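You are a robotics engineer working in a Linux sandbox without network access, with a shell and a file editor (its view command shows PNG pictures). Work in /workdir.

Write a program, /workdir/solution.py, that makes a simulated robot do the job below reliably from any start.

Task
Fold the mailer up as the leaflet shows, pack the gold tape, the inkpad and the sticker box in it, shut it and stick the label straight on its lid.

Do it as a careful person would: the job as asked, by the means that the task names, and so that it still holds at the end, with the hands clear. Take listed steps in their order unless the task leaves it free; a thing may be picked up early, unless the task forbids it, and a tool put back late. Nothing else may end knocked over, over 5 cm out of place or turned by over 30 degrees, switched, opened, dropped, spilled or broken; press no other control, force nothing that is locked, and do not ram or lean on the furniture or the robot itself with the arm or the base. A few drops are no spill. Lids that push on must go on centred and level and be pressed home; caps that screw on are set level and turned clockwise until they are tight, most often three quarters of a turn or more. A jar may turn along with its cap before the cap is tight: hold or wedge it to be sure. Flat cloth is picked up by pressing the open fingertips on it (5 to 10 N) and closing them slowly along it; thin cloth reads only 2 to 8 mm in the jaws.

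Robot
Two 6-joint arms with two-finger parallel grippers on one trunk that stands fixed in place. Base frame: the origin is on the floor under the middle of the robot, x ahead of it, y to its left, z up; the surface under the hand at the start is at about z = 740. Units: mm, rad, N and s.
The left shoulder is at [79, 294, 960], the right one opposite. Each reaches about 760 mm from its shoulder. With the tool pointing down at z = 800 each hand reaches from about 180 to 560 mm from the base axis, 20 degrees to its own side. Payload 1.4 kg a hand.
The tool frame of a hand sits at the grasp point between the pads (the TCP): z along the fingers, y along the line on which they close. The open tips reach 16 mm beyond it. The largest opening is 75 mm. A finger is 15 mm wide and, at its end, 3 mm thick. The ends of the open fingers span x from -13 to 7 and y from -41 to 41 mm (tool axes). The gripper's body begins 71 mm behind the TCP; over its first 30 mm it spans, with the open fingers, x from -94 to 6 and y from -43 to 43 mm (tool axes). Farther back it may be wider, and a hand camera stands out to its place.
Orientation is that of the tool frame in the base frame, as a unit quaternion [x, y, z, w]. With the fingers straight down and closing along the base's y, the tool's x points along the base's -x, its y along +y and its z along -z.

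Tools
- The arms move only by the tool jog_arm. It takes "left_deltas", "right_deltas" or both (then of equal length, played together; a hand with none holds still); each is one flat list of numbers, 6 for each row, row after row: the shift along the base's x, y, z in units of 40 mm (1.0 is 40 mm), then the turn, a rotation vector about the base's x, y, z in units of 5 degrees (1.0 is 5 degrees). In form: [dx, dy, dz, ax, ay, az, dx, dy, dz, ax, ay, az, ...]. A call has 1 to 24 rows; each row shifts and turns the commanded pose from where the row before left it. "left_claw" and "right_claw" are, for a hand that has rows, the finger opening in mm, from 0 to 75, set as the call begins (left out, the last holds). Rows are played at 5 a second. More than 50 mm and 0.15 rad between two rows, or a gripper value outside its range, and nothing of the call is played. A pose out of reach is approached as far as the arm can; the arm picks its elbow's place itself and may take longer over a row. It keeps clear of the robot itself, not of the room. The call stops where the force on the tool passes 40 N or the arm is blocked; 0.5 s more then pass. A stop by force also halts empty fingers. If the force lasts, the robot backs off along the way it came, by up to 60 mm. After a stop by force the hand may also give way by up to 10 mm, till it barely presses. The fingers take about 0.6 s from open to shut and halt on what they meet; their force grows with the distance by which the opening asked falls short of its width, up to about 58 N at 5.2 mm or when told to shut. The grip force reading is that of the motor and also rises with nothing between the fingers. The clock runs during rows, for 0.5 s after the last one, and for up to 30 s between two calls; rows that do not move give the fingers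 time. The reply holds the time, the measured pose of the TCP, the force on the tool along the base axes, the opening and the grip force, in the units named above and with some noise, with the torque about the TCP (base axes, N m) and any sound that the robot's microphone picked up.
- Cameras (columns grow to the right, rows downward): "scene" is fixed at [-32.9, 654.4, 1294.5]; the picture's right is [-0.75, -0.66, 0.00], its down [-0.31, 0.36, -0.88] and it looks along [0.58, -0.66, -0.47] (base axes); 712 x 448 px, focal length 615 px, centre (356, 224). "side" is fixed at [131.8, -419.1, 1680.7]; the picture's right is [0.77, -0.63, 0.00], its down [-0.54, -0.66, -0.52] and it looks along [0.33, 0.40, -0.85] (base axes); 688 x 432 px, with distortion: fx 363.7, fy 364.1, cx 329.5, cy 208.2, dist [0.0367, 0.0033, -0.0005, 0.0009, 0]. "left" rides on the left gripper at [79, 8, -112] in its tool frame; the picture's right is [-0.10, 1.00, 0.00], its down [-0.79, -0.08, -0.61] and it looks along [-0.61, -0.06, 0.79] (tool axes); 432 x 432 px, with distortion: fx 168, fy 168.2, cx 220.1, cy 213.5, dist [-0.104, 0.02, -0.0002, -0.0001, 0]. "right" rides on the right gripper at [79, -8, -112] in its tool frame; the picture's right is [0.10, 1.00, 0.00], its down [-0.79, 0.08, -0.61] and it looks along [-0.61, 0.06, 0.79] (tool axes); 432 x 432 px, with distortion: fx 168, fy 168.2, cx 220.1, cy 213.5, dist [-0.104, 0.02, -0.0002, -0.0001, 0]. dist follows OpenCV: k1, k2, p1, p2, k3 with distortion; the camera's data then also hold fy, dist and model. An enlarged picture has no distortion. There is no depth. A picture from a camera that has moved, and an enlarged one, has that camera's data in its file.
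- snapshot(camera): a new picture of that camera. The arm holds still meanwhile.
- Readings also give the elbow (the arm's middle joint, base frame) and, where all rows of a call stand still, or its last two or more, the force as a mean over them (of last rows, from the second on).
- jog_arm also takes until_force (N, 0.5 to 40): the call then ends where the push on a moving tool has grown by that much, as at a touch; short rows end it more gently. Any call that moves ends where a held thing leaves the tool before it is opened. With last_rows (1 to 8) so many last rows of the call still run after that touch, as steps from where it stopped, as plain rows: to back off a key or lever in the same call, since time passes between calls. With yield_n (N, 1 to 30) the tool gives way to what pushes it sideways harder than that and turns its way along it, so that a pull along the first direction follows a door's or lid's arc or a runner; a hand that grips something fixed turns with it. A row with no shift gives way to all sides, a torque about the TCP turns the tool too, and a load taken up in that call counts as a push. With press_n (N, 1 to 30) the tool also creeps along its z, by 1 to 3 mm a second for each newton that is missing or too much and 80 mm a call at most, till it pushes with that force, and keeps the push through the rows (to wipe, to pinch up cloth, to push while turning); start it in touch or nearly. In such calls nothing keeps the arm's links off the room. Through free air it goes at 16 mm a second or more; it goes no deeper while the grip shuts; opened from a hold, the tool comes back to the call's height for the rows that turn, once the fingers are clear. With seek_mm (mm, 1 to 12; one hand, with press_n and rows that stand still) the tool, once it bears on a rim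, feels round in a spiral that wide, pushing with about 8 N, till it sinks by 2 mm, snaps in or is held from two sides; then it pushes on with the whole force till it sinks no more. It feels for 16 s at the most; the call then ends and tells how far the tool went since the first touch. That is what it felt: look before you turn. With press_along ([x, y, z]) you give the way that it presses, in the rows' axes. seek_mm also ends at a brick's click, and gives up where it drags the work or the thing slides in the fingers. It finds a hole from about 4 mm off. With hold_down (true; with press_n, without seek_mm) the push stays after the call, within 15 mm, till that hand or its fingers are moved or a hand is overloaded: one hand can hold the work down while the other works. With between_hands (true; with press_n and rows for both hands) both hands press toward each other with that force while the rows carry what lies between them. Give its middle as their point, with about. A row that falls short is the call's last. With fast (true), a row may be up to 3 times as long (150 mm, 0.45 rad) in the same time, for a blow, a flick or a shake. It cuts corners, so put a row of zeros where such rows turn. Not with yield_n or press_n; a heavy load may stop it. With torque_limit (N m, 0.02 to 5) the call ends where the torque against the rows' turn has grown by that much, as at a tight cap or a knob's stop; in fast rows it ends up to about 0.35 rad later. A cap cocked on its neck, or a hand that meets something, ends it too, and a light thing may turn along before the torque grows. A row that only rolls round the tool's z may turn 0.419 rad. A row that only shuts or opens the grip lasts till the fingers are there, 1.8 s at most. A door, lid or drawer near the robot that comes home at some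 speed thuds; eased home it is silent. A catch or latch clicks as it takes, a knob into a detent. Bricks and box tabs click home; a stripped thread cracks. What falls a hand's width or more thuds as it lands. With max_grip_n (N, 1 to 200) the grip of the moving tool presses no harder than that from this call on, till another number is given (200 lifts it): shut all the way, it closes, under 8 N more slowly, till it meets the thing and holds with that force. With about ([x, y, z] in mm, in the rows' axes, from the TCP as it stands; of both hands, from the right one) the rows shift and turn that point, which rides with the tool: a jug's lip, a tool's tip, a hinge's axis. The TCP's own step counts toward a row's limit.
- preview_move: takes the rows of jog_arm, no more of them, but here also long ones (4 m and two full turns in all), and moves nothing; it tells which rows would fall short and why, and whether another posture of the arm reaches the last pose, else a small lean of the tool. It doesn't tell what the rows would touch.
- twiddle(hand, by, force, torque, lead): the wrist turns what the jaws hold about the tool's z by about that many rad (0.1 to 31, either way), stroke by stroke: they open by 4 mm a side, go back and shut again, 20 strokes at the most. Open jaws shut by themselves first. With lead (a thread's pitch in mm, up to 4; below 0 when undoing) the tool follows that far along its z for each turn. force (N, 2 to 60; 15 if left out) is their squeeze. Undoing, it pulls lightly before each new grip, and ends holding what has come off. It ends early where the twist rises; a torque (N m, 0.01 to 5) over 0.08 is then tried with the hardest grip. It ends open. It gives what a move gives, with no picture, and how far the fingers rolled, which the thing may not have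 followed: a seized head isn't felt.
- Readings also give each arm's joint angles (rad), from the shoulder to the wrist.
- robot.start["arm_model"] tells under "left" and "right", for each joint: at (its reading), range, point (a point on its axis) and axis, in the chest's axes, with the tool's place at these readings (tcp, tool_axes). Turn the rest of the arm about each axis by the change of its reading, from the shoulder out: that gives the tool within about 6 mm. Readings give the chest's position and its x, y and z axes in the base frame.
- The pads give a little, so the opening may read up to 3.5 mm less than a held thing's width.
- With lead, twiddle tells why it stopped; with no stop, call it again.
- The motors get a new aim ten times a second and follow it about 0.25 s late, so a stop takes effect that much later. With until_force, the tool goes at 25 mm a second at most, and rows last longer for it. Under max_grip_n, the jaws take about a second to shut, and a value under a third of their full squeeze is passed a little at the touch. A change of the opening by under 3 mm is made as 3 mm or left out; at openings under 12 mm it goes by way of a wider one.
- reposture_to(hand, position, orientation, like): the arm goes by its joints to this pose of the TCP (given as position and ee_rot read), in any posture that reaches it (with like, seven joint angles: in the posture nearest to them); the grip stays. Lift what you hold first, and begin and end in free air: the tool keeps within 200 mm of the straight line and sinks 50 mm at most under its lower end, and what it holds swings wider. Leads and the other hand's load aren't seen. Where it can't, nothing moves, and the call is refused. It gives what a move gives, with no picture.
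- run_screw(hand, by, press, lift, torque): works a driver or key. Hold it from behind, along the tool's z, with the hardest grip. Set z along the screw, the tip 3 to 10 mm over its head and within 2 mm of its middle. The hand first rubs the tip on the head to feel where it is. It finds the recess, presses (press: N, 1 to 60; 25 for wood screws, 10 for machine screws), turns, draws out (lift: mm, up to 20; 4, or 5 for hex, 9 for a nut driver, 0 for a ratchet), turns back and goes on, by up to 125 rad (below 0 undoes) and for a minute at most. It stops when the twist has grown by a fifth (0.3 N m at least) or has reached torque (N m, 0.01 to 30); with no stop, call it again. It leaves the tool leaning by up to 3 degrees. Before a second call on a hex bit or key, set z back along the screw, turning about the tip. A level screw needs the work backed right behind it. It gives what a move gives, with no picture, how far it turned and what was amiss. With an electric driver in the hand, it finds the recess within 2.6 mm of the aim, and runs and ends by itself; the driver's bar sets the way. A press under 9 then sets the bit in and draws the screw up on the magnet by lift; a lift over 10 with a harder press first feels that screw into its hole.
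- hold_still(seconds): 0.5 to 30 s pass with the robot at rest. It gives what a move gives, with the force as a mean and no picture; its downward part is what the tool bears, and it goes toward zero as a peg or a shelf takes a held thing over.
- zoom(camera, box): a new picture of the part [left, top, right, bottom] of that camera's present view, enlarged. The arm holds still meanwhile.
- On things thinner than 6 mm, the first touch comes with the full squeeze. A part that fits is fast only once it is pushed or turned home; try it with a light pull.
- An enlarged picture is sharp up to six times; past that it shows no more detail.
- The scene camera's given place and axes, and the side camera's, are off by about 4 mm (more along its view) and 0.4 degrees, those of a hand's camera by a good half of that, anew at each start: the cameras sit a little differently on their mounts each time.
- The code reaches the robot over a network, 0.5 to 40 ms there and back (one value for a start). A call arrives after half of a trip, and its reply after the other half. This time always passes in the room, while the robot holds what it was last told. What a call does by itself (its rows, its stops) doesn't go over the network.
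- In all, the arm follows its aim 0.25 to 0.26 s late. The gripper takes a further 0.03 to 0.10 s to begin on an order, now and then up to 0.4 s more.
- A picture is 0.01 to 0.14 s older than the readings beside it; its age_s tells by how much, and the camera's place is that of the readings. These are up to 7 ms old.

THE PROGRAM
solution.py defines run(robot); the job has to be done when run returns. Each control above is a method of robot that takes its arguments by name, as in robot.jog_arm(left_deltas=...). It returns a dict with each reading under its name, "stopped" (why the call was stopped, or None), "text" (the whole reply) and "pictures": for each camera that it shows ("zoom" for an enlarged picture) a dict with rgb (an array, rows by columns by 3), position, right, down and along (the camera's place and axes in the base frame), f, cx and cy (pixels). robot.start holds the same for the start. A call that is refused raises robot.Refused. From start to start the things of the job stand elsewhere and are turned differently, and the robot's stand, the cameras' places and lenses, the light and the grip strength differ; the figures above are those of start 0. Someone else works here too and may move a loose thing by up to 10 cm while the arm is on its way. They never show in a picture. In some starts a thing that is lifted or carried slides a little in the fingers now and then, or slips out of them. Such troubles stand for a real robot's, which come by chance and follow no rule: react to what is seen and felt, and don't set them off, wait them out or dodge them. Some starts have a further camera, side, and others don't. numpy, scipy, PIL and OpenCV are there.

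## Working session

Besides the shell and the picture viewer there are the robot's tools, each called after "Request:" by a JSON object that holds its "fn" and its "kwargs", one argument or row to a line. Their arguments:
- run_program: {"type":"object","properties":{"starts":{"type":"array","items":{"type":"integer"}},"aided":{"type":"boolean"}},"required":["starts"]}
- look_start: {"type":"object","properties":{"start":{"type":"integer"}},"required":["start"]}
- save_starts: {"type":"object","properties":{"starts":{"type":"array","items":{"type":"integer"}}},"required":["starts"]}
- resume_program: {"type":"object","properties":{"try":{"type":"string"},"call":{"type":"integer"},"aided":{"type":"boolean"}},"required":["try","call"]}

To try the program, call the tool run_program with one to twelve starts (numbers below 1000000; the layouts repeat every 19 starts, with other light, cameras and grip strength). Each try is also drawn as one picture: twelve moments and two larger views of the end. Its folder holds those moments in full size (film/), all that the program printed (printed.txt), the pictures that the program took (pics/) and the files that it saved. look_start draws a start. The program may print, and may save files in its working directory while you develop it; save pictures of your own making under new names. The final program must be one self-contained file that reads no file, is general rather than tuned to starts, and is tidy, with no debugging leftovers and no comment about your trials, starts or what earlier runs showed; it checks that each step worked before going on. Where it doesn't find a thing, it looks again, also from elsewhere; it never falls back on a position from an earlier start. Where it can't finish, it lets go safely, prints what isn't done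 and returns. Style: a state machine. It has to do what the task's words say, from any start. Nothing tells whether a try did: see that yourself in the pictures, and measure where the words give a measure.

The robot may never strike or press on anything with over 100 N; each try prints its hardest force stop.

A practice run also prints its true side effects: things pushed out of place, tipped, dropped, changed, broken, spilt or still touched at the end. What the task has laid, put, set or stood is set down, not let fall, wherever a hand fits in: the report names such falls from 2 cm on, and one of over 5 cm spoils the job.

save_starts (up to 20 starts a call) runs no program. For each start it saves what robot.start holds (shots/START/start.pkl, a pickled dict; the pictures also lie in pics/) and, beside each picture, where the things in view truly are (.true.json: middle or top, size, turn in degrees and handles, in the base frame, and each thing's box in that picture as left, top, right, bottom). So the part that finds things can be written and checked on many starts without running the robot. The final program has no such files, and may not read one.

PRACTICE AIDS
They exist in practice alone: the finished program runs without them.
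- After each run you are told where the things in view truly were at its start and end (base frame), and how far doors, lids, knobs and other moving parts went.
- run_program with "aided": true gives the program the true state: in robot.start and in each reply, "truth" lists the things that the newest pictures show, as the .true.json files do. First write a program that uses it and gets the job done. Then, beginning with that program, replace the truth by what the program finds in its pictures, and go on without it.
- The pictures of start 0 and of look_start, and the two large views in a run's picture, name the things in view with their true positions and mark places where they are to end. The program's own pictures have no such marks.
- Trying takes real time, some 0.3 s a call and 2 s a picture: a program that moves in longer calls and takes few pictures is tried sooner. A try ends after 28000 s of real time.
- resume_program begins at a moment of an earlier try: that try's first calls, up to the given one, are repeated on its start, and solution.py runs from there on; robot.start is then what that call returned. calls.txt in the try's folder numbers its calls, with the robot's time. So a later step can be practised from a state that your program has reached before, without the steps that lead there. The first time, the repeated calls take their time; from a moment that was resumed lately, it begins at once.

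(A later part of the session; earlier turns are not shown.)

```bash
cd /workdir; for s in 88 81 82; do echo "#### $s"; sed -n '/== left_wing /,$p' runs/099_start$s/log.txt | cut -c1-230 | head -48; done
```

```text
#### 88
== left_wing 541 t 1104
place [405,20,0] 6.0
plan plan_grip r [66,25] room -6 other arm 1
#554 saw 0.82   at [405,25,0] err [-0.5,-0.1,0.3]
plan plan_grip r [66,25] room -6 other arm 1
TROUBLE <run_path>.Trouble: the card is not in the jaws fold_wing:2478 grip_front:2036 check_grip:1798
#568 saw 0.88 RT=94 RI=85 RT=94(89) RI=85(90) at [391,18,-7] err [-1.3,-3,-0.1]
== left_wing1 568 t 1149
place [405,20,0] 10.0
no plan plan_grip r [(-17.0, ('other arm', 1), [50.0, 25.0])] (-7.0, ('other arm', 1), [66.0, 25.0])
#580 saw 0.87  RT=94(89) RI=85(90) at [407,24,-1] err [0.1,-1.2,0.5]
no plan plan_grip r [(-16.0, ('other arm', 1), [50.0, 25.0])] (-7.0, ('other arm', 1), [66.0, 25.0])
TROUBLE <run_path>.Trouble: the right hand has no room for this fold_wing:2478 grip_front:2030 plan_grip:2023 choose:1220
#591 saw 0.91  RT=94(89) RI=85(90) at [407,24,-1] err [-0.4,-3.4,0.3]
== left_wing2 591 t 1187
place [405,20,0] 14.0
no plan plan_grip r [(-17.0, ('other arm', 1), [50.0, 25.0])] (-8.0, ('other arm', 1), [66.0, 25.0])
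#603 saw 0.86  lid=-1(3) RT=94(89) RI=85(90) at [405,23,0] err [-1.1,0.5,0.2]
no plan plan_grip r [(-16.0, ('other arm', 1), [50.0, 25.0])] (-7.0, ('other arm', 1), [66.0, 25.0])
TROUBLE <run_path>.Trouble: the right hand has no room for this fold_wing:2478 grip_front:2030 plan_grip:2023 choose:1220
#614 saw 0.90  RT=94(89) RI=85(90) at [405,23,0] err [-1.3,-1.9,-0.1]
== left_wing3 614 t 1222
place [405,20,0] 14.3
no plan plan_grip r [(-21.0, ('other arm', 1), [50.0, 25.0])] (-9.0, ('other arm', 1), [66.0, 25.0])
#626 saw 0.89  lid=-1(4) RT=94(89) RI=85(90) at [404,22,0] err [-0.4,0.1,0]
no plan plan_grip r [(-21.0, ('other arm', 1), [50.0, 25.0])] (-8.0, ('other arm', 1), [66.0, 25.0])
TROUBLE <run_path>.Trouble: the right hand has no room for this fold_wing:2478 grip_front:2030 plan_grip:2023 choose:1220
#637 saw 0.93  RT=94(89) at [404,22,0] err [-0.6,-1.9,0.1]
#### 81
== left_wing 453 t 820
place [430,20,0] 5.7
plan plan_grip r [66,25] room -2 other arm 1
#465 saw 0.90   at [425,18,1] err [-0.3,4.7,-0.4]
#476 saw 0.88   at [429,15,0] err [-0.2,2.6,-0.4]
#483 twisted LW=81 [430,15,754,-1,0]
#490 held lid=-5 LW=152 [430,14,753,-1,0]
#498 saw 0.71 lid=-1 LW=90 lid=-1(18) LW=90(131) at [430,14,-1] err [-0.5,4.6,0.5]
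#500 gauge left wing 86.0 0.09 true 89.9
== right_wing 500 t 894
place [480,140,0] -2.9
plan plan_grip l [50,35] room -4 other arm 3
#513 saw 0.47  LW=90(82) at [481,136,0] err [-7.6,5.6,-8.4]
TROUBLE <run_path>.Trouble: the card is not in the jaws fold_wing:2478 grip_front:2036 check_grip:1798
#527 saw 0.86 LT=95 LT=95(89) RW=0(-40) at [461,134,-4] err [-0.4,2.5,-0.6]
== right_wing1 527 t 970
place None -inf
no plan plan_wing r [(-inf, ('reach', 0), [50.0, 154.0, 82.0])] (-inf, ('reach', 0), [60.0, 160.0, 82.0])
TROUBLE <run_path>.Trouble: the right hand has no room for this fold_wing:2475 place_for:2006 <lambda>:2475 plan_wing:2448 choose:1220
#539 saw 0.93 LI=84 LT=95(89) LI=84(90) RW=0(-4) at [461,134,-4] err [-0.5,3,-0.6]
== right_wing2 539 t 1014
place [430,50,0] 2.9
#551 saw 0.88  LT=95(89) LI=84(90) at [430,45,0] err [-1,1.8,-0.4]
#558 twisted RW=82 [430,45,753,0,0]
#565 held lid=-5 RW=146 [430,46,753,0,0]
#573 saw 0.90 lid=-1 RW=87 RW=87(91) at [430,46,0] err [-0.1,2.8,-0]
#575 gauge right wing 84.0 0.18 true 86.6
== place_box 575 t 1100
== flap 575 t 1100
#579 saw 0.93  LT=95(89) LI=84(90) at [430,46,0] err [0.1,2.5,-0.1]
#586 saw 0.91 lid=5 flap=77 lid=5(-0) at [429,45,1] err [0.7,4,-0.5]
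lid by hand -0.1
== lid 586 t 1118
#592 handed  [430,45,756,0,3]
#594 108 flap=106 [430,45,754,0,1]
#596 118 flap=126 [430,45,753,0,0]
#601 saw 0.91  LT=95(89) LI=84(90) at [430,45,0] err [-0.2,2.9,0.4]
#603 cranked back=90 lid=75 flap=120 [431,49,753,1,0]
#605 saw 0.94  flap=120(125) LT=95(89) LI=84(90) at [431,49,1] err [-0.9,3,0.3]
#608 taken over lid=78 [431,49,753,1,0]
#611 out lid=83 flap=96 [435,48,753,-1,0]
#613 down lid=92 flap=88 RW=89 [435,48,753,-1,0]
#615 pressed  [435,48,753,-1,0]
#621 saw 0.92  LT=95(89) at [435,48,-1] err [-0,3.2,-0.4]
== peel_label 621 t 1164
#626 label 1.03@-159 [-1.7,2.4,0,0]
peel lag 2
peel lag 1
#### 82
== left_wing 431 t 825
place [405,20,0] 6.0
no plan plan_grip r [(-20.0, ('other arm', 3), [50.0, 25.0])] (-7.0, ('other arm', 1), [42.0, 40.0])
#444 saw 0.89   at [407,18,1] err [-0.8,4.9,-0.2]
#455 saw 0.94 RI=86  at [405,17,0] err [-1.2,0.8,0]
#461 twisted LW=80 [405,16,753,0,0]
#468 held lid=-5 LW=148 [405,16,753,0,0]
#476 saw 0.90 lid=-1 LW=87  at [405,15,0] err [-1,1.7,-0]
#478 gauge left wing 76.0 0.12 true 87.4
TROUBLE <run_path>.Trouble: the crease of the left wing stays at 76 degrees fold_wing:2497 check_angle:1802
#489 saw 0.86  LW=87(75) at [405,15,0] err [-0.8,1.5,0.1]
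== left_wing1 489 t 923
#492 gauge left wing 76.0 0.11 true 87.4
place [405,20,0] 10.0
#502 saw 0.94 RT=94 LW=87(76) RT=94(89) RI=85(90) at [408,18,0] err [-0.9,1.5,-0.3]
#508 twisted LW=81 [408,18,753,0,0]
#515 held lid=-4 LW=152 [408,18,753,0,0]
#523 saw 0.91 lid=-1 LW=90  at [408,17,0] err [-1,0.7,-0.1]
#525 gauge left wing 90.0 0.12 true 90.5
== right_wing 525 t 978
place [455,20,0] 5.1
#537 saw 0.88  LW=90(87) at [455,19,0] err [-1.1,5.1,-0.1]
#543 twisted RW=81 [455,19,753,0,0]
#550 held lid=-4 RW=158 [455,19,753,0,0]
#558 saw 0.91 lid=-1 RW=94 RT=94(89) RI=85(90) at [455,19,0] err [-1.1,2.8,-0.1]
#560 gauge right wing 92.0 0.15 true 93.5
== place_box 560 t 1050
== flap 560 t 1050
#564 saw 0.85  RT=94(89) at [455,19,0] err [0.3,5.6,-0]
#571 saw 0.87 lid=5 flap=76 RT=94(89) RI=85(90) at [454,17,1] err [0.5,4.4,-0.5]
lid by hand -0.2
== lid 571 t 1068
#577 handed flap=45 [452,14,753,0,0]
#579 108  [452,14,753,1,0]
#581 118  [452,14,753,1,0]
#586 saw 0.68 back=91 lid=6(-1) flap=43(98) LW=90(86) RT=94(89) at [452,14,1] err [-0.8,2.6,-0.5]
#588 cranked lid=85 flap=56 [471,15,753,-5,0]
#590 saw 0.71  LW=90(96) at [471,15,-5] err [-3.4,0.6,0.3]
#593 taken over  [471,15,753,-5,0]
#596 out flap=39 [473,14,753,-6,0]
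#598 down  [473,14,753,-6,0]
#600 pressed flap=35 [473,14,753,-6,0]
#606 saw 0.82 lid=53 flap=35(89) LW=90(100) RT=94(89) RI=85(90) at [470,14,-7] err [-1.7,2.5,-0.4]
TROUBLE <run_path>.Trouble: the crease of the lid stays at 55 degrees shut:2612 check_angle:1802
#619 saw 0.93  LW=90(99) RT=94(89) RI=85(90) at [470,14,-7] err [-1.2,1.8,-0.4]
== left_wing2 619 t 1141
#622 gauge left wing 12.0 0.00 true 90.4
== right_wing1 622 t 1143
```

```bash
cd /workdir; grep -h -B1 "lid by hand" runs/09[4-9]*/log.txt | grep -o " lid=[-0-9()]*\|lid by hand.*" | tr '\n' ' ' | sed 's/lid by hand/H/g' | fold -w 200; echo; grep -h "handed" runs/09[4-9]*/log.txt | cut -c1-80 | grep "flap=" ; echo; sed -n '/== fetch_goods /,$p' runs/099_start85/log.txt | cut -c1-230 | head -30; grep -n "gold" runs/099_start85/log.txt | head -5 | cut -c1-200
```

```text
 lid=5 H 1.5  lid=5  lid=5(-0) H 1.2  lid=5  lid=5(1) H 1.2  lid=14 H 7.5  lid=12 H 10.2  lid=5  lid=5(-1) H 0.9  lid=5 H -0.7  lid=5 H 1.1  lid=5 H 0.6  lid=5 H 1.6  lid=5 H 1.4  lid=5 H 1.2  lid=4  
lid=4(-1) H -0.5  lid=5 H 1.9  lid=5 H 1.0  lid=4 H 0.7  lid=5  lid=5(-1) H 0.0  lid=5  lid=5(-3) H -1.0  lid=5 H 1.9  lid=5  lid=5(1) H -0.8  lid=5  lid=5(-0) H -0.1  lid=5 H -0.2  lid=5  lid=5(-3) H
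 -1.4  lid=5 H 1.8  lid=5  lid=5(0) H 0.2 
#529 handed flap=81 [404,20,755,1,2]
#570 handed flap=59 [448,77,753,0,0]
#779 handed flap=85 [407,25,757,-1,4]
#594 handed flap=80 [405,22,754,1,1]
#730 handed flap=80 [407,49,756,12,2]
#537 handed flap=79 [403,21,756,2,3]
#577 handed flap=45 [452,14,753,0,0]
#517 handed flap=80 [407,19,756,1,3]

== fetch_goods 580 t 1008
#582 gold tape 0.50@-26 0.35@-0 0.13@59 [-23.6,14.4,4,-0]
#583 gold tape 0.43@-23 0.32@-1 0.12@19 [-20.5,9,4,-0]
#583 inkpad 0.67@-288 0.36@26 0.28@50 [-1.5,1.9,0,-1.4]
#583 sticker box 1.04@-30 0.26@1 0.26@64 [-4.2,2,0,-0]
#585 gold tape 0.19@-153 0.20@23 0.18@72 [22.8,123.5,1.3,-0]
#587 gold tape 0.49@-17 0.57@-0 0.17@49 [-1.6,1.4,1.3,-0]
#588 gold tape 0.51@-16 0.77@-0 0.14@18 [-1.6,3.9,1.3,-0]
no plan plan_drag l [(-33.0, ('card', 1), [-90.0, 30.0, 55.0])] (-11.0, ('card', 3), [90.0, 50.0, 45.0])
TROUBLE <run_path>.Trouble: the left hand has no room for this fetch_goods:2327 fetch:2297 sight:2358 plan_drag:2285 choose:1220
#599 saw 0.89   at [404,112,1] err [-0.9,1.7,0.2]
== fetch_goods1 599 t 1038
#601 gold tape 0.48@-23 0.37@-1 0.12@62 [-20.3,13.6,4,-0]
#602 gold tape 0.44@-20 0.34@1 0.14@22 [-17.8,11.1,4,-0]
#602 inkpad 0.65@-287 0.31@26 0.28@53 [-0.4,2.1,0,-1.4]
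#602 sticker box 0.91@-27 0.30@-1 0.26@69 [-1.3,2,0,-0]
#604 gold tape 0.18@-154 0.20@20 0.18@74 [20.3,121.6,1.3,-0]
#606 gold tape 0.50@-16 0.61@-0 0.16@50 [-1.6,2.1,1.3,-0]
no plan plan_drag l [(-33.0, ('card', 0), [-90.0, 30.0, 55.0])] (-12.0, ('card', 2), [90.0, 25.0, 35.0])
TROUBLE <run_path>.Trouble: the left hand has no room for this fetch_goods:2327 fetch:2297 sight:2358 plan_drag:2285 choose:1220
#617 saw 0.90   at [404,112,1] err [-0.5,2.2,0.2]
== fetch_goods2 617 t 1067
#619 gold tape 0.50@-22 0.40@-1 0.12@58 [-19.7,14.3,4,-0]
#620 gold tape 0.45@-22 0.33@-0 0.14@20 [-19.7,9.8,4,-0]
#620 inkpad 0.70@-287 0.39@26 0.28@48 [-0.8,1.9,0,-1.4]
#620 sticker box 0.98@-29 0.28@-1 0.26@64 [-2.6,2.8,0,-0]
#622 gold tape 0.18@-158 0.20@24 0.17@80 [24.3,123.3,1.3,-0]
#624 gold tape 0.51@-16 0.63@-0 0.17@49 [-1.6,1.6,1.3,-0]
no plan plan_drag l [(-33.0, ('card', 0), [-90.0, 30.0, 55.0])] (-12.0, ('card', 2), [90.0, 25.0, 35.0])
TROUBLE <run_path>.Trouble: the left hand has no room for this fetch_goods:2327 fetch:2297 sight:2358 plan_drag:2285 choose:1220
5:#22 gold tape 1.13@-28 0.31@23 0.07@46 [-3.1,1.6,0,0]
204:#582 gold tape 0.50@-26 0.35@-0 0.13@59 [-23.6,14.4,4,-0]
205:#583 gold tape 0.43@-23 0.32@-1 0.12@19 [-20.5,9,4,-0]
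208:#585 gold tape 0.19@-153 0.20@23 0.18@72 [22.8,123.5,1.3,-0]
209:#587 gold tape 0.49@-17 0.57@-0 0.17@49 [-1.6,1.4,1.3,-0]
```

```bash
cd /workdir; sed -n '/== arrange /,$p' runs/099_start93/log.txt | cut -c1-150 | grep -v "^expect" | head -90; sed -n '/def shove(self/,$p' src/g_bench.py | tail -32; grep -n "def arrange" -A28 src/*.py | cut -d- -f3- | cut -c1-200
```

```text
== arrange 27 t 40
placed [524.6,40.3,118.2] edge 188
shove plan 1965 [187,-104,0] 5
no plan plan_shove r [(-inf, ('reach', 0), [1.0, 0.0])] (-inf, ('reach', 0), [21.0, 28.0])
#32 saw 0.94   at [526,42,118] err [-1.1,-1.9,0.2]
touch down 2
#41 saw 0.93   at [525,26,115] err [-1,-1.5,-0.2]
placed [524,24.5,114.8] edge 180
shove plan 1926 [247,-42,0] 4
no plan plan_shove r [(-inf, ('reach', 0), [19.0, 0.0])] (-inf, ('reach', 0), [39.0, 28.0])
#46 saw 0.92   at [525,26,115] err [-0.9,-2.3,-0.2]
touch down 2
#56 saw 0.89   at [533,5,110] err [-1.7,-2.2,-0.3]
placed [531.3,2.8,109.7] edge 177
shove plan 2005 [165,121.1,0] 8
#61 saw 0.91   at [533,5,110] err [-1.6,-2.6,-0.3]
touch down 2
#70 saw 0.90   at [558,12,89] err [-1.3,-2.3,0.3]
placed [556.7,9.7,89.3] edge 164
shove plan 1926 [-102.3,76,0] 7
#75 saw 0.82   at [558,12,89] err [-1.4,-2.8,0.3]
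touch down 2
#85 saw 0.89   at [536,60,72] err [-1.2,-3.1,0.3]
placed [534.8,56.9,72.3] edge 117
shove plan 744 [-47,176,0] 10
#90 saw 0.87   at [536,60,72] err [-1.2,-2.7,0.2]
touch down 2
#99 saw 0.91   at [550,109,48] err [-1,-3.4,-0.5]
placed [549,105.6,47.5] edge 106
shove plan 1896 [187,104,0] 3
no plan plan_shove r [(-inf, ('reach', 0), [-24.0, 0.0])] (-inf, ('reach', 0), [-4.0, 28.0])
#104 saw 0.91   at [550,109,48] err [-0.8,-3,-0.5]
#113 saw 0.86   at [545,75,47] err [-1.1,-3.6,0.2]
placed [543.9,71.4,47.2] edge 100
shove plan 1800 [-47,176,0] 1
#118 saw 0.85   at [545,75,47] err [-0.9,-3.9,0.3]
#126 saw 0.85   at [548,77,46] err [-1.4,-3.4,-0.3]
placed [546.6,73.6,45.7] edge 102
shove plan 1822 [-47,176,0] 1
#131 saw 0.85   at [548,77,46] err [-1.2,-3.8,-0.3]
touch down 2
#141 saw 0.86   at [551,79,44] err [-1.7,-2.9,0.2]
placed [549.3,76.1,44.2] edge 104
shove plan 1837 [187,104,0] 1
no plan plan_shove r [(-inf, ('reach', 0), [-27.0, 0.0])] (-inf, ('reach', 0), [-7.0, 28.0])
#146 saw 0.83   at [551,79,44] err [-1.5,-3.2,0.2]
#154 saw 0.83   at [549,73,44] err [-0.8,-3.2,0.1]
placed [548.2,69.8,44.1] edge 103
shove plan 1815 [-47,176,0] 1
#159 saw 0.83   at [549,73,44] err [-0.7,-3.5,0.2]
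touch down 2
#168 saw 0.82   at [551,75,43] err [-0.9,-3.7,0.2]
placed [550.1,71.3,43.2] edge 104
shove plan 1828 [187,104,0] 1
no plan plan_shove r [(-inf, ('reach', 0), [-28.0, 0.0])] (-inf, ('reach', 0), [-8.0, 28.0])
#173 saw 0.81   at [551,75,43] err [-0.9,-3.9,0.2]
#181 saw 0.82   at [550,69,43] err [-1.2,-3.5,0.4]
placed [548.8,65.5,43.4] edge 103
shove plan 1814 [165,121.1,0] 1
no plan plan_shove r [(-inf, ('reach', 0), [41.0, 0.0])] (-inf, ('reach', 0), [61.0, 28.0])
#186 saw 0.81   at [550,69,43] err [-1.1,-3.6,0.3]
touch down 2
#197 saw 0.79   at [554,72,42] err [-0.8,-3.9,-0.3]
placed [553.2,68.1,41.7] edge 106
shove plan 1836 [187,104,0] 1
no plan plan_shove r [(-inf, ('reach', 0), [-29.0, 0.0])] (-inf, ('reach', 0), [-9.0, 28.0])
#202 saw 0.81   at [554,72,42] err [-0.6,-3.9,-0.2]
#212 saw 0.82   at [553,71,42] err [-1.1,-4.1,0.3]
placed [551.9,66.9,42.3] edge 105
shove plan 1839 [-47,176,0] 1
#217 saw 0.83   at [553,71,42] err [-0.9,-4.5,0.4]
touch down 2
#226 saw 0.82   at [554,72,42] err [-1.2,-4.6,-0]
TROUBLE <run_path>.Trouble: the blank does not come into place arrange:1850
no plan stand_by r [(-inf, ('reach', 0), [-50.0, 200.0, 140.0, -25.0])] (-inf, ('reach', 0), [30.0, 200.0, 140.0, -25.0])
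#236 saw 0.87   at [554,72,42] err [-1.3,-4.6,-0.1]
== arrange1 236 t 316
placed [552.7,67.4,41.9] edge 106
shove plan 1852 [165,121.1,0] 1
no plan plan_shove r [(-inf, ('reach', 0), [39.0, 0.0])] (-inf, ('reach', 0), [59.0, 28.0])
#241 saw 0.91   at [554,72,42] err [-1.3,-4.4,-0.1]
#249 saw 0.88   at [559,75,40] err [-1.1,-4.7,0.1]
placed [557.9,70.3,40.1] edge 110
shove plan 1897 [187,104,0] 1
no plan plan_shove r [(-inf, ('reach', 0), [-31.0, 0.0])] (-inf, ('reach', 0), [-11.0, 28.0])
#254 saw 0.87   at [559,75,40] err [-0.8,-4.8,0.1]
#262 saw 0.88   at [556,73,41] err [-0.1,-4.2,-0.1]
placed [555.9,68.8,40.9] edge 109
shove plan 1885 [-47,176,0] 1
#267 saw 0.88   at [556,73,41] err [-0.3,-4.1,-0.1]
    def shove(self, goal):
        """Pushes the blank one stroke toward a goal."""
        barred, plans = list(self.fruitless), []
        while not any(plan.merit > -1 for plan in plans):
            if len(barred) > 12:
                raise Trouble("the blank cannot be pushed into place")
            number, steps = self.first_shove(goal, barred)
            shove, plans = SHOVES[number]._replace(motions=SHOVES[number].motions[:steps + 1]), []
            barred.append(number)
            for arm in self.rig.arms:
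                with suppress(Trouble):
                    plans.append(self.plan_shove(arm, shove))
        arm = max(plans, key=lambda plan: plan.merit).arm
        other = self.rig.other(arm)
        self.fruitless.append(number)
        self.park(other)
        plan = self.approach(lambda: self.plan_shove(arm, shove), other)
        self.rig.settle(arm, within=2.5, tries=2)
        self.follow(plan, plan.keys[1:2], 25)
        low = self.touch_down(plan, plan.keys[2])
        self.follow(plan, [key._replace(frame=shifted(key.frame, -low * Z)) for key in plan.keys[3:-2]], 45, 1)
        self.follow(plan, plan.keys[-2:], 45)
        before, after = self.mailer.frame, self.mailer.frame @ shove.motions[-1]
        self.belief.reset("place", (*after[:2, 3], heading(after) / DEG), 2)
        log('expect', self.belief['place'])  #DEV
        self.look(arm, other, slid=4 + 2 * steps)
        if np.linalg.norm(carry(self.mailer.frame, shove.spot) - carry(before, shove.spot)) > 6:
            self.fruitless.clear()
src/h_job.py:65:    def arrange(self):
        """Pushes the blank round till it faces the robot, within good reach."""
        board = self.room.blocks["board"].frame
        x, y, _ = carry(inverse(board), [400, 0, 0])
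        goal = board @ frame([np.clip(x, -66, max(-7, x - 43)), np.clip(y, -45, 25), 6])
        for _ in range(14):
            if self.is_creased() or self.well_placed():
                return
            self.shove(goal)
        raise Trouble("the blank does not come into place")

    def seize(self, plan):
        """Closes the jaws on the edge of the front wall."""
        self.reach(plan)
        self.rig.settle(plan.arm, within=2.5, tries=2)
        self.follow(plan, plan.keys[1:2], 60)
        self.follow(plan, plan.keys[2:3], 15, 2)
        self.check_grip(plan.arm)
        return plan

    def hoist(self, arm, other):
        """With the other hand holding the back wall down, lifts the floor so that the crease between them takes a set."""
        self.approach(lambda: self.plan_flick(arm))
        self.hold(self.approach(lambda: self.plan_raising(arm), arm))
        self.look(arm, scene=False)
        self.flick(arm)
        self.mailer.expect("floor", 13, 6)
        self.mailer.expect("back", 0, 0.5)
        self.look(arm, scene=False)
```

```bash
cd /workdir; ls . exp tools bak | tr '\n' ' ' | fold -w 200; echo; ls runs | tr '\n' ' ' | cut -c1-1500; echo; grep -l -i "drag" runs/0[0-3]*/solution.py | head; cat tools/dry.py tools/drys.sh; sed -n 25,64p src/h_job.py
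```

```text
.: NOTES.md bak exp pics runs shots solution.py src start0 tools  bak: src_092 src_094 src_096 src_098  exp: an1.py an10.py an2.py an3.py an4.py an5.py an6.py an7.py an8.py an9.py body.py body2.py bod
y3.py cal.py col.py common.py e1.py e2.py e3.py e30.py e31.py feas.py fig.py fing.py goods.py goods2.py kin.py prev.py prim.py rect.py tape.py vis0.py  tools: at.py build.py dry.py drys.sh ed.py env.p
y final.py geo.py last.sh lay.py lay2.py mont.py ov.py pics.sh stance.py 
002_start0 003_start14 004_start14 005_start14 006_start3 007_start3 008_start3 009_start11 009_start15 009_start22 009_start26 009_start3 009_start30 009_start31 009_start6 010_start3 011_start3 012_start3 013_start3 014_start3 015_start3 016_start3 017_start3 018_start3 019_start3 020_start3 021_start3 022_start3 023_start3 024_start3 025_start3 026_start3 027_start3 028_start3 029_start3 030_start3 031_start3 032_start3 033_start3 034_start3 035_start3 036_start3 037_start3 038_start3 039_start3 040_start3 041_start3 042_start3 043_start3 044_start3 045_start3 046_start3 047_start3 048_start3 049_start3 050_start3 051_start3 052_start3 053_start3 054_start3 055_start3 056_start3 057_start16 057_start3 058_start3 059_start3 060_start3 061_start3 062_start3 063_start3 064_start3 065_start3 066_start3 067_start3 068_start3 069_start3 070_start3 071_start3 072_start3 073_start3 074_start3 075_start3 076_start3 077_start3 078_start3 079_start3 080_start3 081_start3 082_start3 083_start3 084_start3 085_start3 086_start3 087_start3 089_start0 089_start1 089_start10 089_start16 089_start23 089_start3 089_start31 089_start5 090_start5 091_start16 092_start1 092_start11 092_start14 092_start18 092_start3 092_start4 092_start6 092_start7 093_start11 094_start38 094_start40 094_start42 094_start43 094_start46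 094_start47 094_start48 094_start49 094_start50 094_start51 094_start53 094_start55 095_start42 096_start58 096_start61 096_start62 096_start64 096_start65 096_start66 096_start6

runs/006_start3/solution.py
runs/007_start3/solution.py
runs/008_start3/solution.py
runs/009_start11/solution.py
runs/009_start15/solution.py
runs/009_start22/solution.py
runs/009_start26/solution.py
runs/009_start3/solution.py
runs/009_start30/solution.py
runs/009_start31/solution.py
#!/usr/bin/env python3
"""kinematic dry run of solution.py: dry.py LAYOUT [x y]  (uses the checkpoint built in, if any)"""
import sys,pickle,glob,json,os,time,numpy as np
G={'__name__':'sol'};exec(compile(open('/workdir/solution.py').read(),'solution.py','exec'),G)
s=int(sys.argv[1])%19;st=pickle.load(open(f'/workdir/shots/{s}/start.pkl','rb'))
T={}
for f in glob.glob(f'/workdir/shots/{s}/pics/*.true.json'):
    d=json.load(open(f))
    for t in (d if isinstance(d,list) else d['things']): T[t['name']]=t
if len(sys.argv)>2: T['mailer']['centre'][:2]=map(float,sys.argv[2:4]);T['mailer']['yaw']=-90
st['truth']=[t for n,t in T.items() if not n.startswith('mailer ')]
class Fake:
    start=st;Refused=RuntimeError
    def snapshot(s,camera,box=None): return {'pictures':{camera:st['pictures'][camera]}}
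    zoom=snapshot
    def reposture_to(s,**k): return {"text":"time"}
    def hold_still(s,seconds): tm[0]+=seconds; return {"text":"time"}
tm=[0]
def send(self,orders,claws=None,stops=0,**o0):
    self.clicks+=1;tm[0]+=max(map(len,orders.values()))*.2+.5
    for a,r in orders.items():
        S=G['Shape'];o=self.other(a);O=[S(o,o.sent,o.claw),S(o,o.aim,o.claw)]
        d=np.array([[min(x.distance(y.skin),y.distance(x.skin)) for y in O] for x in [S(a,q,a.claw) for q in r[::2]]])
        if d.min()<int(os.environ.get('NEAR',7)): print('    near other',a.name,d.min(0).round(),'row',d.min(1).argmin()*2,'of',len(r))
        a.sent=r[-1];a.q=a.aim.copy();a.force=np.zeros(3)
        if claws and a in claws:a.claw=claws[a];a.width=max(a.claw,2) if o0.get('max_grip_n')!=14 and not a.cargo else 40
G['Rig'].hear=lambda s,r:r;G['Rig'].send=send;G['Mailer'].match=lambda *a,**k:1;G['dump']=lambda *a:0
G['Mailer'].merits=np.zeros(3);G['Mailer'].gauge=lambda s,v,h,a,b:(88 if s.angle(h)>70 else s.angle(h),1);G['Mailer'].track=lambda *a,**k:1
fr=lambda t:G['frame'](t['centre'],G['turn'](G['Z']*(t['yaw']+90)*G['DEG']))
if 'blue project board' not in T: b=fr(T['label'])@G['frame']([-30,290,-81]);T['blue project board']=dict(centre=b[:3,3],yaw=T['label']['yaw'])
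def find(s,views,c,*a,**kw):
    n=[k for k,v in G['FIGURES'].items() if v is s][0];f=fr(T[{'board':'blue project board','blank':'mailer'}.get(n,n)]);f[2,3]=c[2]
    if a[0]==30: f=G['frame'](c,G['turn'](G['Z']*.7))
    if a[0]==45: f[:3,3]=c; T[n]['centre'][:2]=c[:2]
    if a[0]==20: f=G['frame'](c,G['turn'](G['Z']*a[1]*G['DEG']))
    return f,(1 if a[0]!=3 and np.allclose(kw.get('tilt',np.eye(3)),np.eye(3)) else 0)
G['Figure'].find=find
for n in('report','before','W','S','mark','L','found'): setattr(G['Lab'],n,lambda *a,**k:{})
G['View'].find_fingers=lambda s:True;G['DRY']=int(os.environ.get('V',1));G['Lab'].mark=lambda s,n:print(n,end='; ');G['Lab'].check_angle=lambda *a:0
os.chdir('/tmp');t0=time.time()
G['run'](Fake());print('dry done',round(tm[0]),'s; cpu',round(time.time()-t0))
#!/bin/bash
# drys.sh layouts...: dry runs, two at a time, filtered
F='gauge\|^lies\|^touch down\|^back [0-9]\|^plan hover\|^expect\|^shove plan\|^gauge\|^peel lag\|^[a-z ]* width'
echo $@ | tr ' ' '\n' | xargs -P2 -I{} sh -c "/workdir/tools/dry.py {} > /tmp/dry_{} 2>&1"
for i in $@; do echo "== $i"; grep -v "$F" /tmp/dry_$i | cut -c1-200 | awk '!s[$0]++' | head -${N:-22} | tr '\n' '|'; echo; done
        if self.mailer.angle(name) < least:
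            raise Trouble("the crease of the %s stays at %.0f degrees" % (name, self.mailer.angle(name)))

    def front_key(self, arm, y, out, angle, tilt=0, push=(0, 0, 0), width=CARD):
        """The hand astride the front wall, with the wall and the floor at some angles."""
        angles = {"front": angle, "floor": tilt}
        t = self.pose(arm, self.spot(arm, "front", angles, -83, y), -90, 0, out, pitch=angle + tilt - 90)
        return Key(t, width, self.toward(arm, push), angles)

    def plan_hoist(self, arm, tilt, steps=7):
        """Takes the front wall's raised edge and lifts the floor by it, as nearly upright as the arms' reach allows."""
        top, slope = np.interp(self.belief["place"][0], (425, 470), (82, 62)), tilt + self.mailer.angle("front")

        def keys_for(y, out, angle):
            aside = max(0, 51 * np.sin((angle - slope) * DEG) - 31) * arm.side
            t = self.front_key(arm, y, out, angle - tilt, tilt).frame
            keys = [Key(t @ frame([0, -aside, 10 - back]), 75, angles={"floor": tilt}) for back in (40, 0)]
            for share, up in zip(np.linspace(0, 1, steps), np.linspace(3, top, steps)):
                push = 4 * (share > 0) * vec(np.sin(up * DEG), 0, np.cos(up * DEG))
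                keys.append(self.front_key(arm, y, out, angle + share * (top + 13 - angle) - up, up, push, 0))
            return keys

        return self.room.choose(arm, keys_for, around((45, 12, 1, 2), (25, 6, 2, 2), (62, 5, 1, 3)), ("front",))

    def plan_raising(self, arm):
        works = [self.plan_flick(arm, 11), self.plan_flick(arm), self.plan_hoist(arm, 12)]
        nearer = np.interp(self.belief["place"][0], (425, 470), (0, 12))
        stances = around((103 - nearer, 4, 1, 2), (15, 15, 2, 3), (-90 + nearer, 10, 2, 2), (31, 6, 2, 2))
        return self.plan_hold(works, 70 - 2 * nearer, 20, stances)

    def is_creased(self):
        return self.mailer.angle("back") > 24

    def well_placed(self):
        """Whether the blank faces the robot, with room on the board for a fingertip in front of it."""
        board, (x, y, yaw) = self.room.blocks["board"], self.belief["place"]
        edge = carry(inverse(board.frame) @ self.mailer.frame, [-102.3, 50, 0])[0] + board.half[0]
        log('placed', self.belief["place"], 'edge %.0f' % edge)  #DEV
        return abs(wrapped(yaw, 360)) < 16 and edge > 6 and 345 < x < 495 - abs(y) / 3 and merit_of(self.plan_raising, self.left) > -4.5
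```

```bash
cd /workdir; for r in 006 007 008 010 011 012; do echo "## $r"; sed -n '/^def experiment/,/^def run/p' runs/${r}_start3/solution.py | grep -i -n "drag" | head -3 | cut -c1-200; done; cat src/b_arm.py
```

```text
## 006
## 007
## 008
## 010
## 011
## 012


# ---------------------------------------------------------------- the robot

TIP = 16.0                      # hand frames in this program sit at the fingertips
JOINTS = [0, 1, 3, 4, 5, 6]
MID_POSTURE = vec(0.6, 0.7, 1.3, 0.8, 1.57, 0.4)
STIFFNESS = vec(80, 80, 80, 10, 10, 10)         # N m per rad
DOWN = np.diag([-1.0, 1.0, -1.0])


def hull(*levels):
    """Planes and corners of a convex solid made of rectangles (z, x0, x1, y0, y1)."""
    corners = vec(*[(x, y, z) for z, x0, x1, y0, y1 in levels for x in (x0, x1) for y in (y0, y1)])
    return np.unique(ConvexHull(corners).equations.round(6), axis=0), corners


FINGER = [hull((0, -6.5, 6, 0, 2.2), (-28, -33, 6.5, 0, 7.5)),
          hull((-28, -33, 6.5, 0, 7.5), (-54, -60, 6.5, 0, 18)),
          hull((-54, -60, 6.5, 0, 18), (-71, -94, 6.5, 0, 24), (-87, -94, 6.5, 0, 24))]
BODY = [hull((-85, -94, 6, -43, 43), (-112, -94, 6, -43, 43)),
        hull((-112, -96, -12, -33, 33), (-215, -78, -12, -33, 33)),
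        hull((-106, 64, 104, -24, 24), (-150, 64, 104, -24, 24)),
        hull((-128, -12, 70, -14, 14), (-148, -12, 70, -14, 14))]


class Arm:
    """Kinematics of one arm, its errors as calibrated so far, and what it was last told."""

    def __init__(self, name, start, belief):
        model = start["arm_model"][name]
        chest = frame(start["chest position"], Rotation.from_matrix(np.transpose(start["chest axes"])).as_matrix())
        self.name, self.side, self.belief = name, (1 if name == "left" else -1), belief
        self.zero = vec(*model["at"])[JOINTS]
        self.limits = vec(*model["range"])[JOINTS]
        self.limits[2, 0] = 0.55                                # a straighter elbow is unsteady
        self.points = carry(chest, vec(*model["point"])[JOINTS])
        self.axes = unit(vec(*model["axis"])[JOINTS]) @ chest[:3, :3].T
        self.tool = chest @ frame(model["tcp"], Rotation.from_matrix(np.transpose(model["tool_axes"])).as_matrix())
        self.mount = frame(-TIP * Z) @ inverse(self.tool) @ camera_frame(start["pictures"][name])
        self.q, self.aim, self.sent = self.zero.copy(), self.zero.copy(), self.zero.copy()
        self.way = np.zeros(6)                                  # how each joint last turned
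        self.drag = np.tile(vec(8, 20, 16, 11, 13, 12) / 1000, (2, 1))  # lag by friction, down and up
        self.lean = np.zeros(6)                                 # which way each command leads
        self.push, self.force = np.zeros(3), np.zeros(3)
        self.claw = self.width = start[name + "_grip_width"]
        self.cargo = []                                         # what the hand carries, as solids in its frame
        self.adrift = False                                     # the robot's own aim is not known exactly
        belief.reset(name + " zero", [0, 5, 2, 0, 0, 0], [6, 10, 10, 47, 28, 28])
        belief.reset(name + " gain", np.zeros(6), [1.5, 1.5, 3, 5, 2.5, 1.5])
        belief.reset(name + " sag", [0, 0.64, 0.25, 7.5, 13, 0], [0.01, 0.3, 0.5, 2.7, 2, 0.01])
        belief.reset(name + " play", [3, 1.45, 0.5, 1.05, 1.2, 1.1], [0.4, 0.4, 0.1, 0.2, 0.1, 0.1])
        belief.reset(name + " foot", [0, 0, -2, 0, -17, 0], [25, 25, 25, 3, 8, 4])
        belief.reset(name + " lens", np.zeros(6), [2, 2, 2.6, 4, 4, 4])
        home = self.solve(frame([340, self.points[0, 1], 840], DOWN), self.zero)
        tcp = carry(self.linkage(home + self.error(home, 0))[0], -TIP * Z)
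        belief.learn(self.sway(home, np.zeros(6), tcp)[:3], self.chain(home)[0][:3, 3] - tcp, 1.8)

    def chain(self, q):
        """The TCP frame, joint axes and joint points as the robot itself reckons them."""
        t, axes, points = np.eye(4), np.empty((6, 3)), np.empty((6, 3))
        for i in range(6):
            axes[i], points[i] = t[:3, :3] @ self.axes[i], t[:3, :3] @ self.points[i] + t[:3, 3]
            t = t @ about(self.points[i], self.axes[i] * (q[i] - self.zero[i]))
        return t @ self.tool, axes, points

    def load(self, q):
        """Rough torque of the arm's own weight on each joint."""
        t, axes, points = self.chain(q)
        centres = vec(points[0], points[1:3].mean(0), points[2:4].mean(0), points[3], points[5],
                      carry(t, [-35, 0, -90]))
        weights = vec(0, 15, 10, 4.5, 4, 7)[:, None]
        moments = np.cumsum((centres * weights)[::-1], 0)[::-1] - points * np.cumsum(weights[::-1], 0)[::-1]
        return (cross(moments, -Z) * axes).sum(1) / 1000

    def error(self, q, way):
        b, n = self.belief, self.name
        return (b[n + " zero"] + b[n + " gain"] * (q - MID_POSTURE) + b[n + " sag"] * self.load(q)
                - b[n + " play"] * way) / 1000

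    def linkage(self, angles):
        """Fingertip frame, axes and points for the angles that the links truly have."""
        foot = frame(self.points[0]) @ nudge(self.belief[self.name + " foot"]) @ frame(-self.points[0])
        t, axes, points = self.chain(angles)
        return foot @ t @ frame(TIP * Z), axes @ foot[:3, :3].T, carry(foot, points)

    def sway(self, q, way, point):
        """How a point riding on the hand shifts and turns with each number of the belief."""
        blocks, out = self.belief.blocks, np.zeros((6, len(self.belief.mean)))
        _, axes, points = self.linkage(q + self.error(q, way))
        joints = np.vstack([cross(axes, point - points).T, axes.T]) / 1000
        for block, factor in (("zero", 1), ("gain", q - MID_POSTURE), ("sag", self.load(q)), ("play", -way)):
            out[:, blocks[self.name + " " + block]] = joints * factor
        out[:, blocks[self.name + " foot"]] = twist_columns(frame(self.points[0]), point)
        return out

    def hand(self):
        """Where the fingertips truly are."""
        return self.linkage(self.q + self.error(self.q, self.way))[0]

    def goal(self):
        """Where the fingertips were last told to be."""
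        return self.linkage(self.aim + self.error(self.aim, 0))[0]

    def solve(self, target, seed=None):
        """Joint readings that bring the fingertips to a frame, or None."""
        if seed is None:
            wrist = carry(target, [-44, 0, -185]) - self.points[0]
            swing = -self.side * np.arctan2(wrist[1], wrist[0])
            seed = vec(swing, 0.6, 1.4, 0.8, 1.57, wrapped(self.side * turn_of(target[:3, :3] @ DOWN)[2] + swing))
        angles = seed + self.error(seed, 0)
        for _ in range(14):
            t, axes, points = self.linkage(angles)
            miss = np.r_[target[:3, 3] - t[:3, 3], 200 * turn_of(target[:3, :3] @ t[:3, :3].T)]
            if abs(miss).max() < 0.03:
                q = angles - self.error(angles - self.error(angles, 0), 0)
                return q if self.room(q) > 0.04 else None
            j = np.vstack([cross(axes, t[:3, 3] - points).T, 200 * axes.T])
            step = np.linalg.solve(j.T @ j + 4 * np.eye(6), j.T @ miss)
            angles = angles + step * min(1, 0.5 / abs(step).max())
            angles = np.clip(angles, self.limits[:, 0] - 0.1, self.limits[:, 1] + 0.1)
        return None

    def room(self, q):
        """How far the nearest joint is from its end."""
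        return min((q - self.limits[:, 0]).min(), (self.limits[:, 1] - q).min())

    @staticmethod
    def solids(t, width):
        """The hand's convex parts at frame t, each as (frame, planes, corners)."""
        parts = [(t, *solid) for solid in BODY]
        for side in (1, -1):
            finger = t @ frame(side * width / 2 * Y, np.diag([1.0, side, 1.0]))
            parts += [(finger, *solid) for solid in FINGER]
        return parts

    def read(self, reply):
        q = vec(*reply[self.name + "_joint angles"])[JOINTS]
        moved = abs(q - self.q) > 0.003
        pushed = abs(self.sent - q) > 0.4 * self.drag.mean(0)
        self.way = np.where(moved, np.sign(np.where(pushed, self.sent - q, q - self.q)), self.way)
        self.q, self.width = q, reply[self.name + "_grip_width"]
        self.force = vec(*reply.get(self.name + "_mean force", reply[self.name + "_wrist_force"]))

    def give_up(self):
        self.aim, self.push, self.lean = self.q.copy(), np.zeros(3), np.zeros(6)

    def lead(self, way):
        """The extra command that overcomes each joint's friction."""
        return np.where(way > 0, self.drag[1], self.drag[0]) * way

    def levers(self, q):
        t, axes, points = self.chain(q)
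        return cross(axes, carry(t, TIP * Z) - points)

    def strain(self, q, push):
        """The extra command that makes the fingertips push with a force."""
        return self.levers(q) @ push / 1000 / STIFFNESS if push.any() else np.zeros(6)


def camera_frame(picture):
    axes = np.transpose([picture["right"], picture["down"], picture["along"]])
    return frame(picture["position"], Rotation.from_matrix(axes).as_matrix())


class Rig:
    """Moves the fingertips of one or both arms along paths given in the true base frame."""

    def __init__(self, robot, belief):
        self.robot, self.belief = robot, belief
        self.left, self.right = (Arm(name, robot.start, belief) for name in ("left", "right"))
        self.arms, self.clicks = (self.left, self.right), 0

    def other(self, arm):
        return self.right if arm is self.left else self.left

    def send(self, orders, claws=None, stops=0, **options):
        """Plays rows of joint commands, given per arm."""
        claws = claws or {}
        count = max(len(rows) for rows in orders.values())
        tracks = {arm: [arm.sent, *np.clip([*rows, *[rows[-1]] * (count - len(rows))], *(arm.limits + [0.03, -0.03]).T)]
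                  for arm, rows in orders.items()}
        steps = {arm: [] for arm in tracks}
        for k in range(count):
            gaps = [gap(arm.chain(t[k])[0], arm.chain(t[k + 1])[0]) for arm, t in tracks.items()]
            pieces = int(max(max(d / 47, a / 0.142) for d, a in gaps)) + 1
            for arm, t in tracks.items():
                steps[arm] += [t[k] + (t[k + 1] - t[k]) * (i + 1) / pieces for i in range(pieces)]
        call = dict(options)
        for arm, rows in steps.items():
            deltas, before = [], arm.chain(arm.sent)[0]
            for q in rows[:24]:
                after = arm.chain(q)[0]
                deltas += list((after[:3, 3] - before[:3, 3]) / 40)
                deltas += list(turn_of(after[:3, :3] @ before[:3, :3].T) / (5 * DEG))
                before, arm.sent = after, q
            call[arm.name + "_deltas"] = [float(d) for d in deltas]
            if claws.get(arm, arm.claw) != arm.claw:
                call[arm.name + "_claw"] = arm.claw = float(claws[arm])
        reply = self.hear(self.robot.jog_arm(**call))
        ended = re.search(r"(?:stopped in|the arm can:) row (\d+)", reply["text"])
        played = min(int(ended[1]) if ended else 24, len(rows))
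        if reply["stopped"]:
            self.take_up({arm: steps[arm][played - 1:] if arm in steps else [arm.sent] for arm in self.arms}, reply["stopped"], stops)
        elif ended:
            self.fall_short({arm: [tracks[arm][0], *rows][played - 1:] for arm, rows in steps.items()}, reply["text"])
        elif len(rows) > played:
            self.send({arm: rows[played:] for arm, rows in steps.items()})

    def take_up(self, rest, cause, stops):
        """After a stop both arms have lost their commands. A mere jolt, or card that gives way in the jaws, is passed over."""
        for arm in self.arms:
            arm.sent, arm.adrift = arm.q.copy(), True
        if stops > 1 or not re.search("left the tool|force on the tool", cause):
            for arm in self.arms:
                arm.give_up()
            raise Trouble("a move was " + cause)
        self.send({arm: [*np.linspace(arm.sent, rows[0], 4)[1:-1], *rows] for arm, rows in rest.items()}, stops=stops + 1)

    def fall_short(self, rest, text):
        """A row out of reach ends a call, and the commands stay as far as they got."""
        for arm, rows in rest.items():
            arm.sent, short = rows[1], re.search(arm.name + r" hand out of reach.*short by ([\d.]+) mm and ([\d.]+) rad", text)
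            if short:
                step = gap(arm.chain(rows[0])[0], arm.chain(rows[1])[0])
                share = min(1, (float(short[1]) + 200 * float(short[2])) / (step[0] + 200 * step[1] + 1e-6))
                arm.sent, arm.adrift = rows[1] + share * (rows[0] - rows[1]), True
        if max(gap(arm.chain(arm.sent)[0], arm.chain(rows[-1])[0])[0] for arm, rows in rest.items()) > 15:
            for arm in rest:
                arm.give_up()
            raise Trouble("a move was out of reach")

    def anchor(self, arm):
        """In free air, gives the robot an aim anew after it has lost it by a stop."""
        t = arm.chain(arm.sent)[0]
        with suppress(self.robot.Refused):
            self.hear(self.robot.reposture_to(hand=arm.name, position=t[:3, 3].tolist(), like=np.insert(arm.sent, 2, 0).tolist(),
                                              orientation=Rotation.from_matrix(t[:3, :3]).as_quat().tolist()))
            arm.adrift = False

    def hear(self, reply):
        for arm in self.arms:
            arm.read(reply)
        self.clicks += "click" in reply["text"]
        return reply

    def trace(self, paths, speed, ease=True):
        """Joint readings, row by row, along straight lines through each arm's frames."""
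        rows = {arm: [arm.aim] for arm in paths}
        before = {arm: arm.goal() for arm in paths}
        for k in range(max(len(path) for path in paths.values())):
            after = {arm: path[min(k, len(path) - 1)] for arm, path in paths.items()}
            gaps = [gap(before[arm], after[arm]) for arm in paths]
            count = int(max(max(d / (speed / 5), a / min(0.13, speed / 600)) for d, a in gaps) + 0.99) or 1
            for arm in paths:
                for i in range(count):
                    q = arm.solve(blend(before[arm], after[arm], (i + 1) / count), rows[arm][-1])
                    if q is None:
                        raise Trouble("the %s hand cannot reach %s" % (arm.name, after[arm][:3, 3].round()))
                    rows[arm].append(q)
            before = after
        step = max(max(d, 150 * a) for d, a in gaps) / count
        while ease and step > 3.5:
            step *= 0.4
            for qs in rows.values():
                qs.insert(-1, 0.4 * qs[-2] + 0.6 * qs[-1])
        return rows

    def play(self, rows, claws=None, rest=0, pushes=None, **options):
        """Runs joint rows with the lead that friction and play call for, easing into the given pushes."""
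        orders = {}
        for arm, qs in rows.items():
            orders[arm], push = [], np.asarray((pushes or {}).get(arm, arm.push), float)
            push = np.linspace(arm.push, push, len(qs)) if push.ndim == 1 else push
            for k in range(1, len(qs)):
                arm.lean = np.clip(arm.lean + (qs[k] - qs[k - 1]) / 0.0005, -1, 1)
                slack = arm.lean * self.belief[arm.name + " play"] / 1000
                strain = arm.strain(qs[k], push[k])
                orders[arm].append(qs[k] + arm.lead(arm.lean) + slack + strain)
            orders[arm] += orders[arm][-1:] * rest
            arm.aim, arm.push = qs[-1], push[-1]
        self.send(orders, claws, **options)

    def move(self, arm, *path, speed=120, claw=None, rest=0, push=None, **options):
        self.play(self.trace({arm: path}, speed), None if claw is None else {arm: claw}, rest,
                  None if push is None else {arm: push}, **options)

    def glide(self, arm, steps, speed=50, claw=None, rest=0, **options):
        """Goes through pairs of a frame and the push to exert there, without a halt."""
        rows, pushes, start = [arm.aim], [arm.push], arm.aim
        for target, push in steps:
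            part = self.trace({arm: [target]}, speed, False)[arm][1:]
            pushes += list(np.linspace(pushes[-1], push, len(part) + 1)[1:])
            rows += part
            arm.aim = rows[-1]
        arm.aim = start
        self.play({arm: rows}, None if claw is None else {arm: claw}, rest, {arm: np.array(pushes)}, **options)

    def withdraw(self, arm, distance, up=0, speed=120):
        """Draws a hand back along its fingers, as far as its reach allows."""
        for share in (1, 0.8, 0.6, 0.4, 0.2):
            target = shifted(arm.goal() @ frame(-share * distance * Z), share * up * Z)
            if arm.solve(target, arm.aim) is not None:
                return self.move(arm, target, speed=speed)

    def press(self, arm, push, rows=3, rest=0):
        """Changes the push of fingertips that already touch something."""
        arm.lean = np.zeros(6)
        self.play({arm: [arm.aim] * (rows + 1)}, None, rest, {arm: push})

    def grip(self, arm, width, rows=3, **options):
        self.send({arm: [arm.sent] * rows}, {arm: width}, **options)

    def learn_drag(self, arm):
        """After a move through free air, notes how far each joint has stayed behind."""
        lag = arm.sent - arm.q
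        for j in np.flatnonzero(abs(arm.lean) == 1):
            up = int(arm.lean[j] > 0)
            seen = np.clip(lag[j] if up else -lag[j], 0.6 * arm.drag[up, j], 1.8 * arm.drag[up, j])
            arm.drag[up, j] += 0.2 * (seen - arm.drag[up, j])

    def settle(self, *arms, within=0.8, tries=4):
        """In free air, creeps on till the fingertips are where they were told to be."""
        for _ in range(tries):
            orders = {}
            for arm in arms:
                distance, angle = gap(arm.hand(), arm.goal())
                if distance < within and angle < 0.02:
                    continue
                miss = arm.aim - arm.q + arm.way * self.belief[arm.name + " play"] / 1000
                way = np.sign(miss)
                onward = way * (arm.sent - arm.q) > 0.5 * arm.drag.mean(0)
                order = np.where(onward, arm.sent + miss, arm.q + miss + 0.85 * arm.lead(way))
                order = np.clip(order, arm.aim - 1.5 * arm.drag[0] - 0.004, arm.aim + 1.5 * arm.drag[1] + 0.004)
                orders[arm] = [np.where(abs(miss) > 0.0008, order, arm.sent)] * 2
            if not orders:
                return
            self.send(orders)
```

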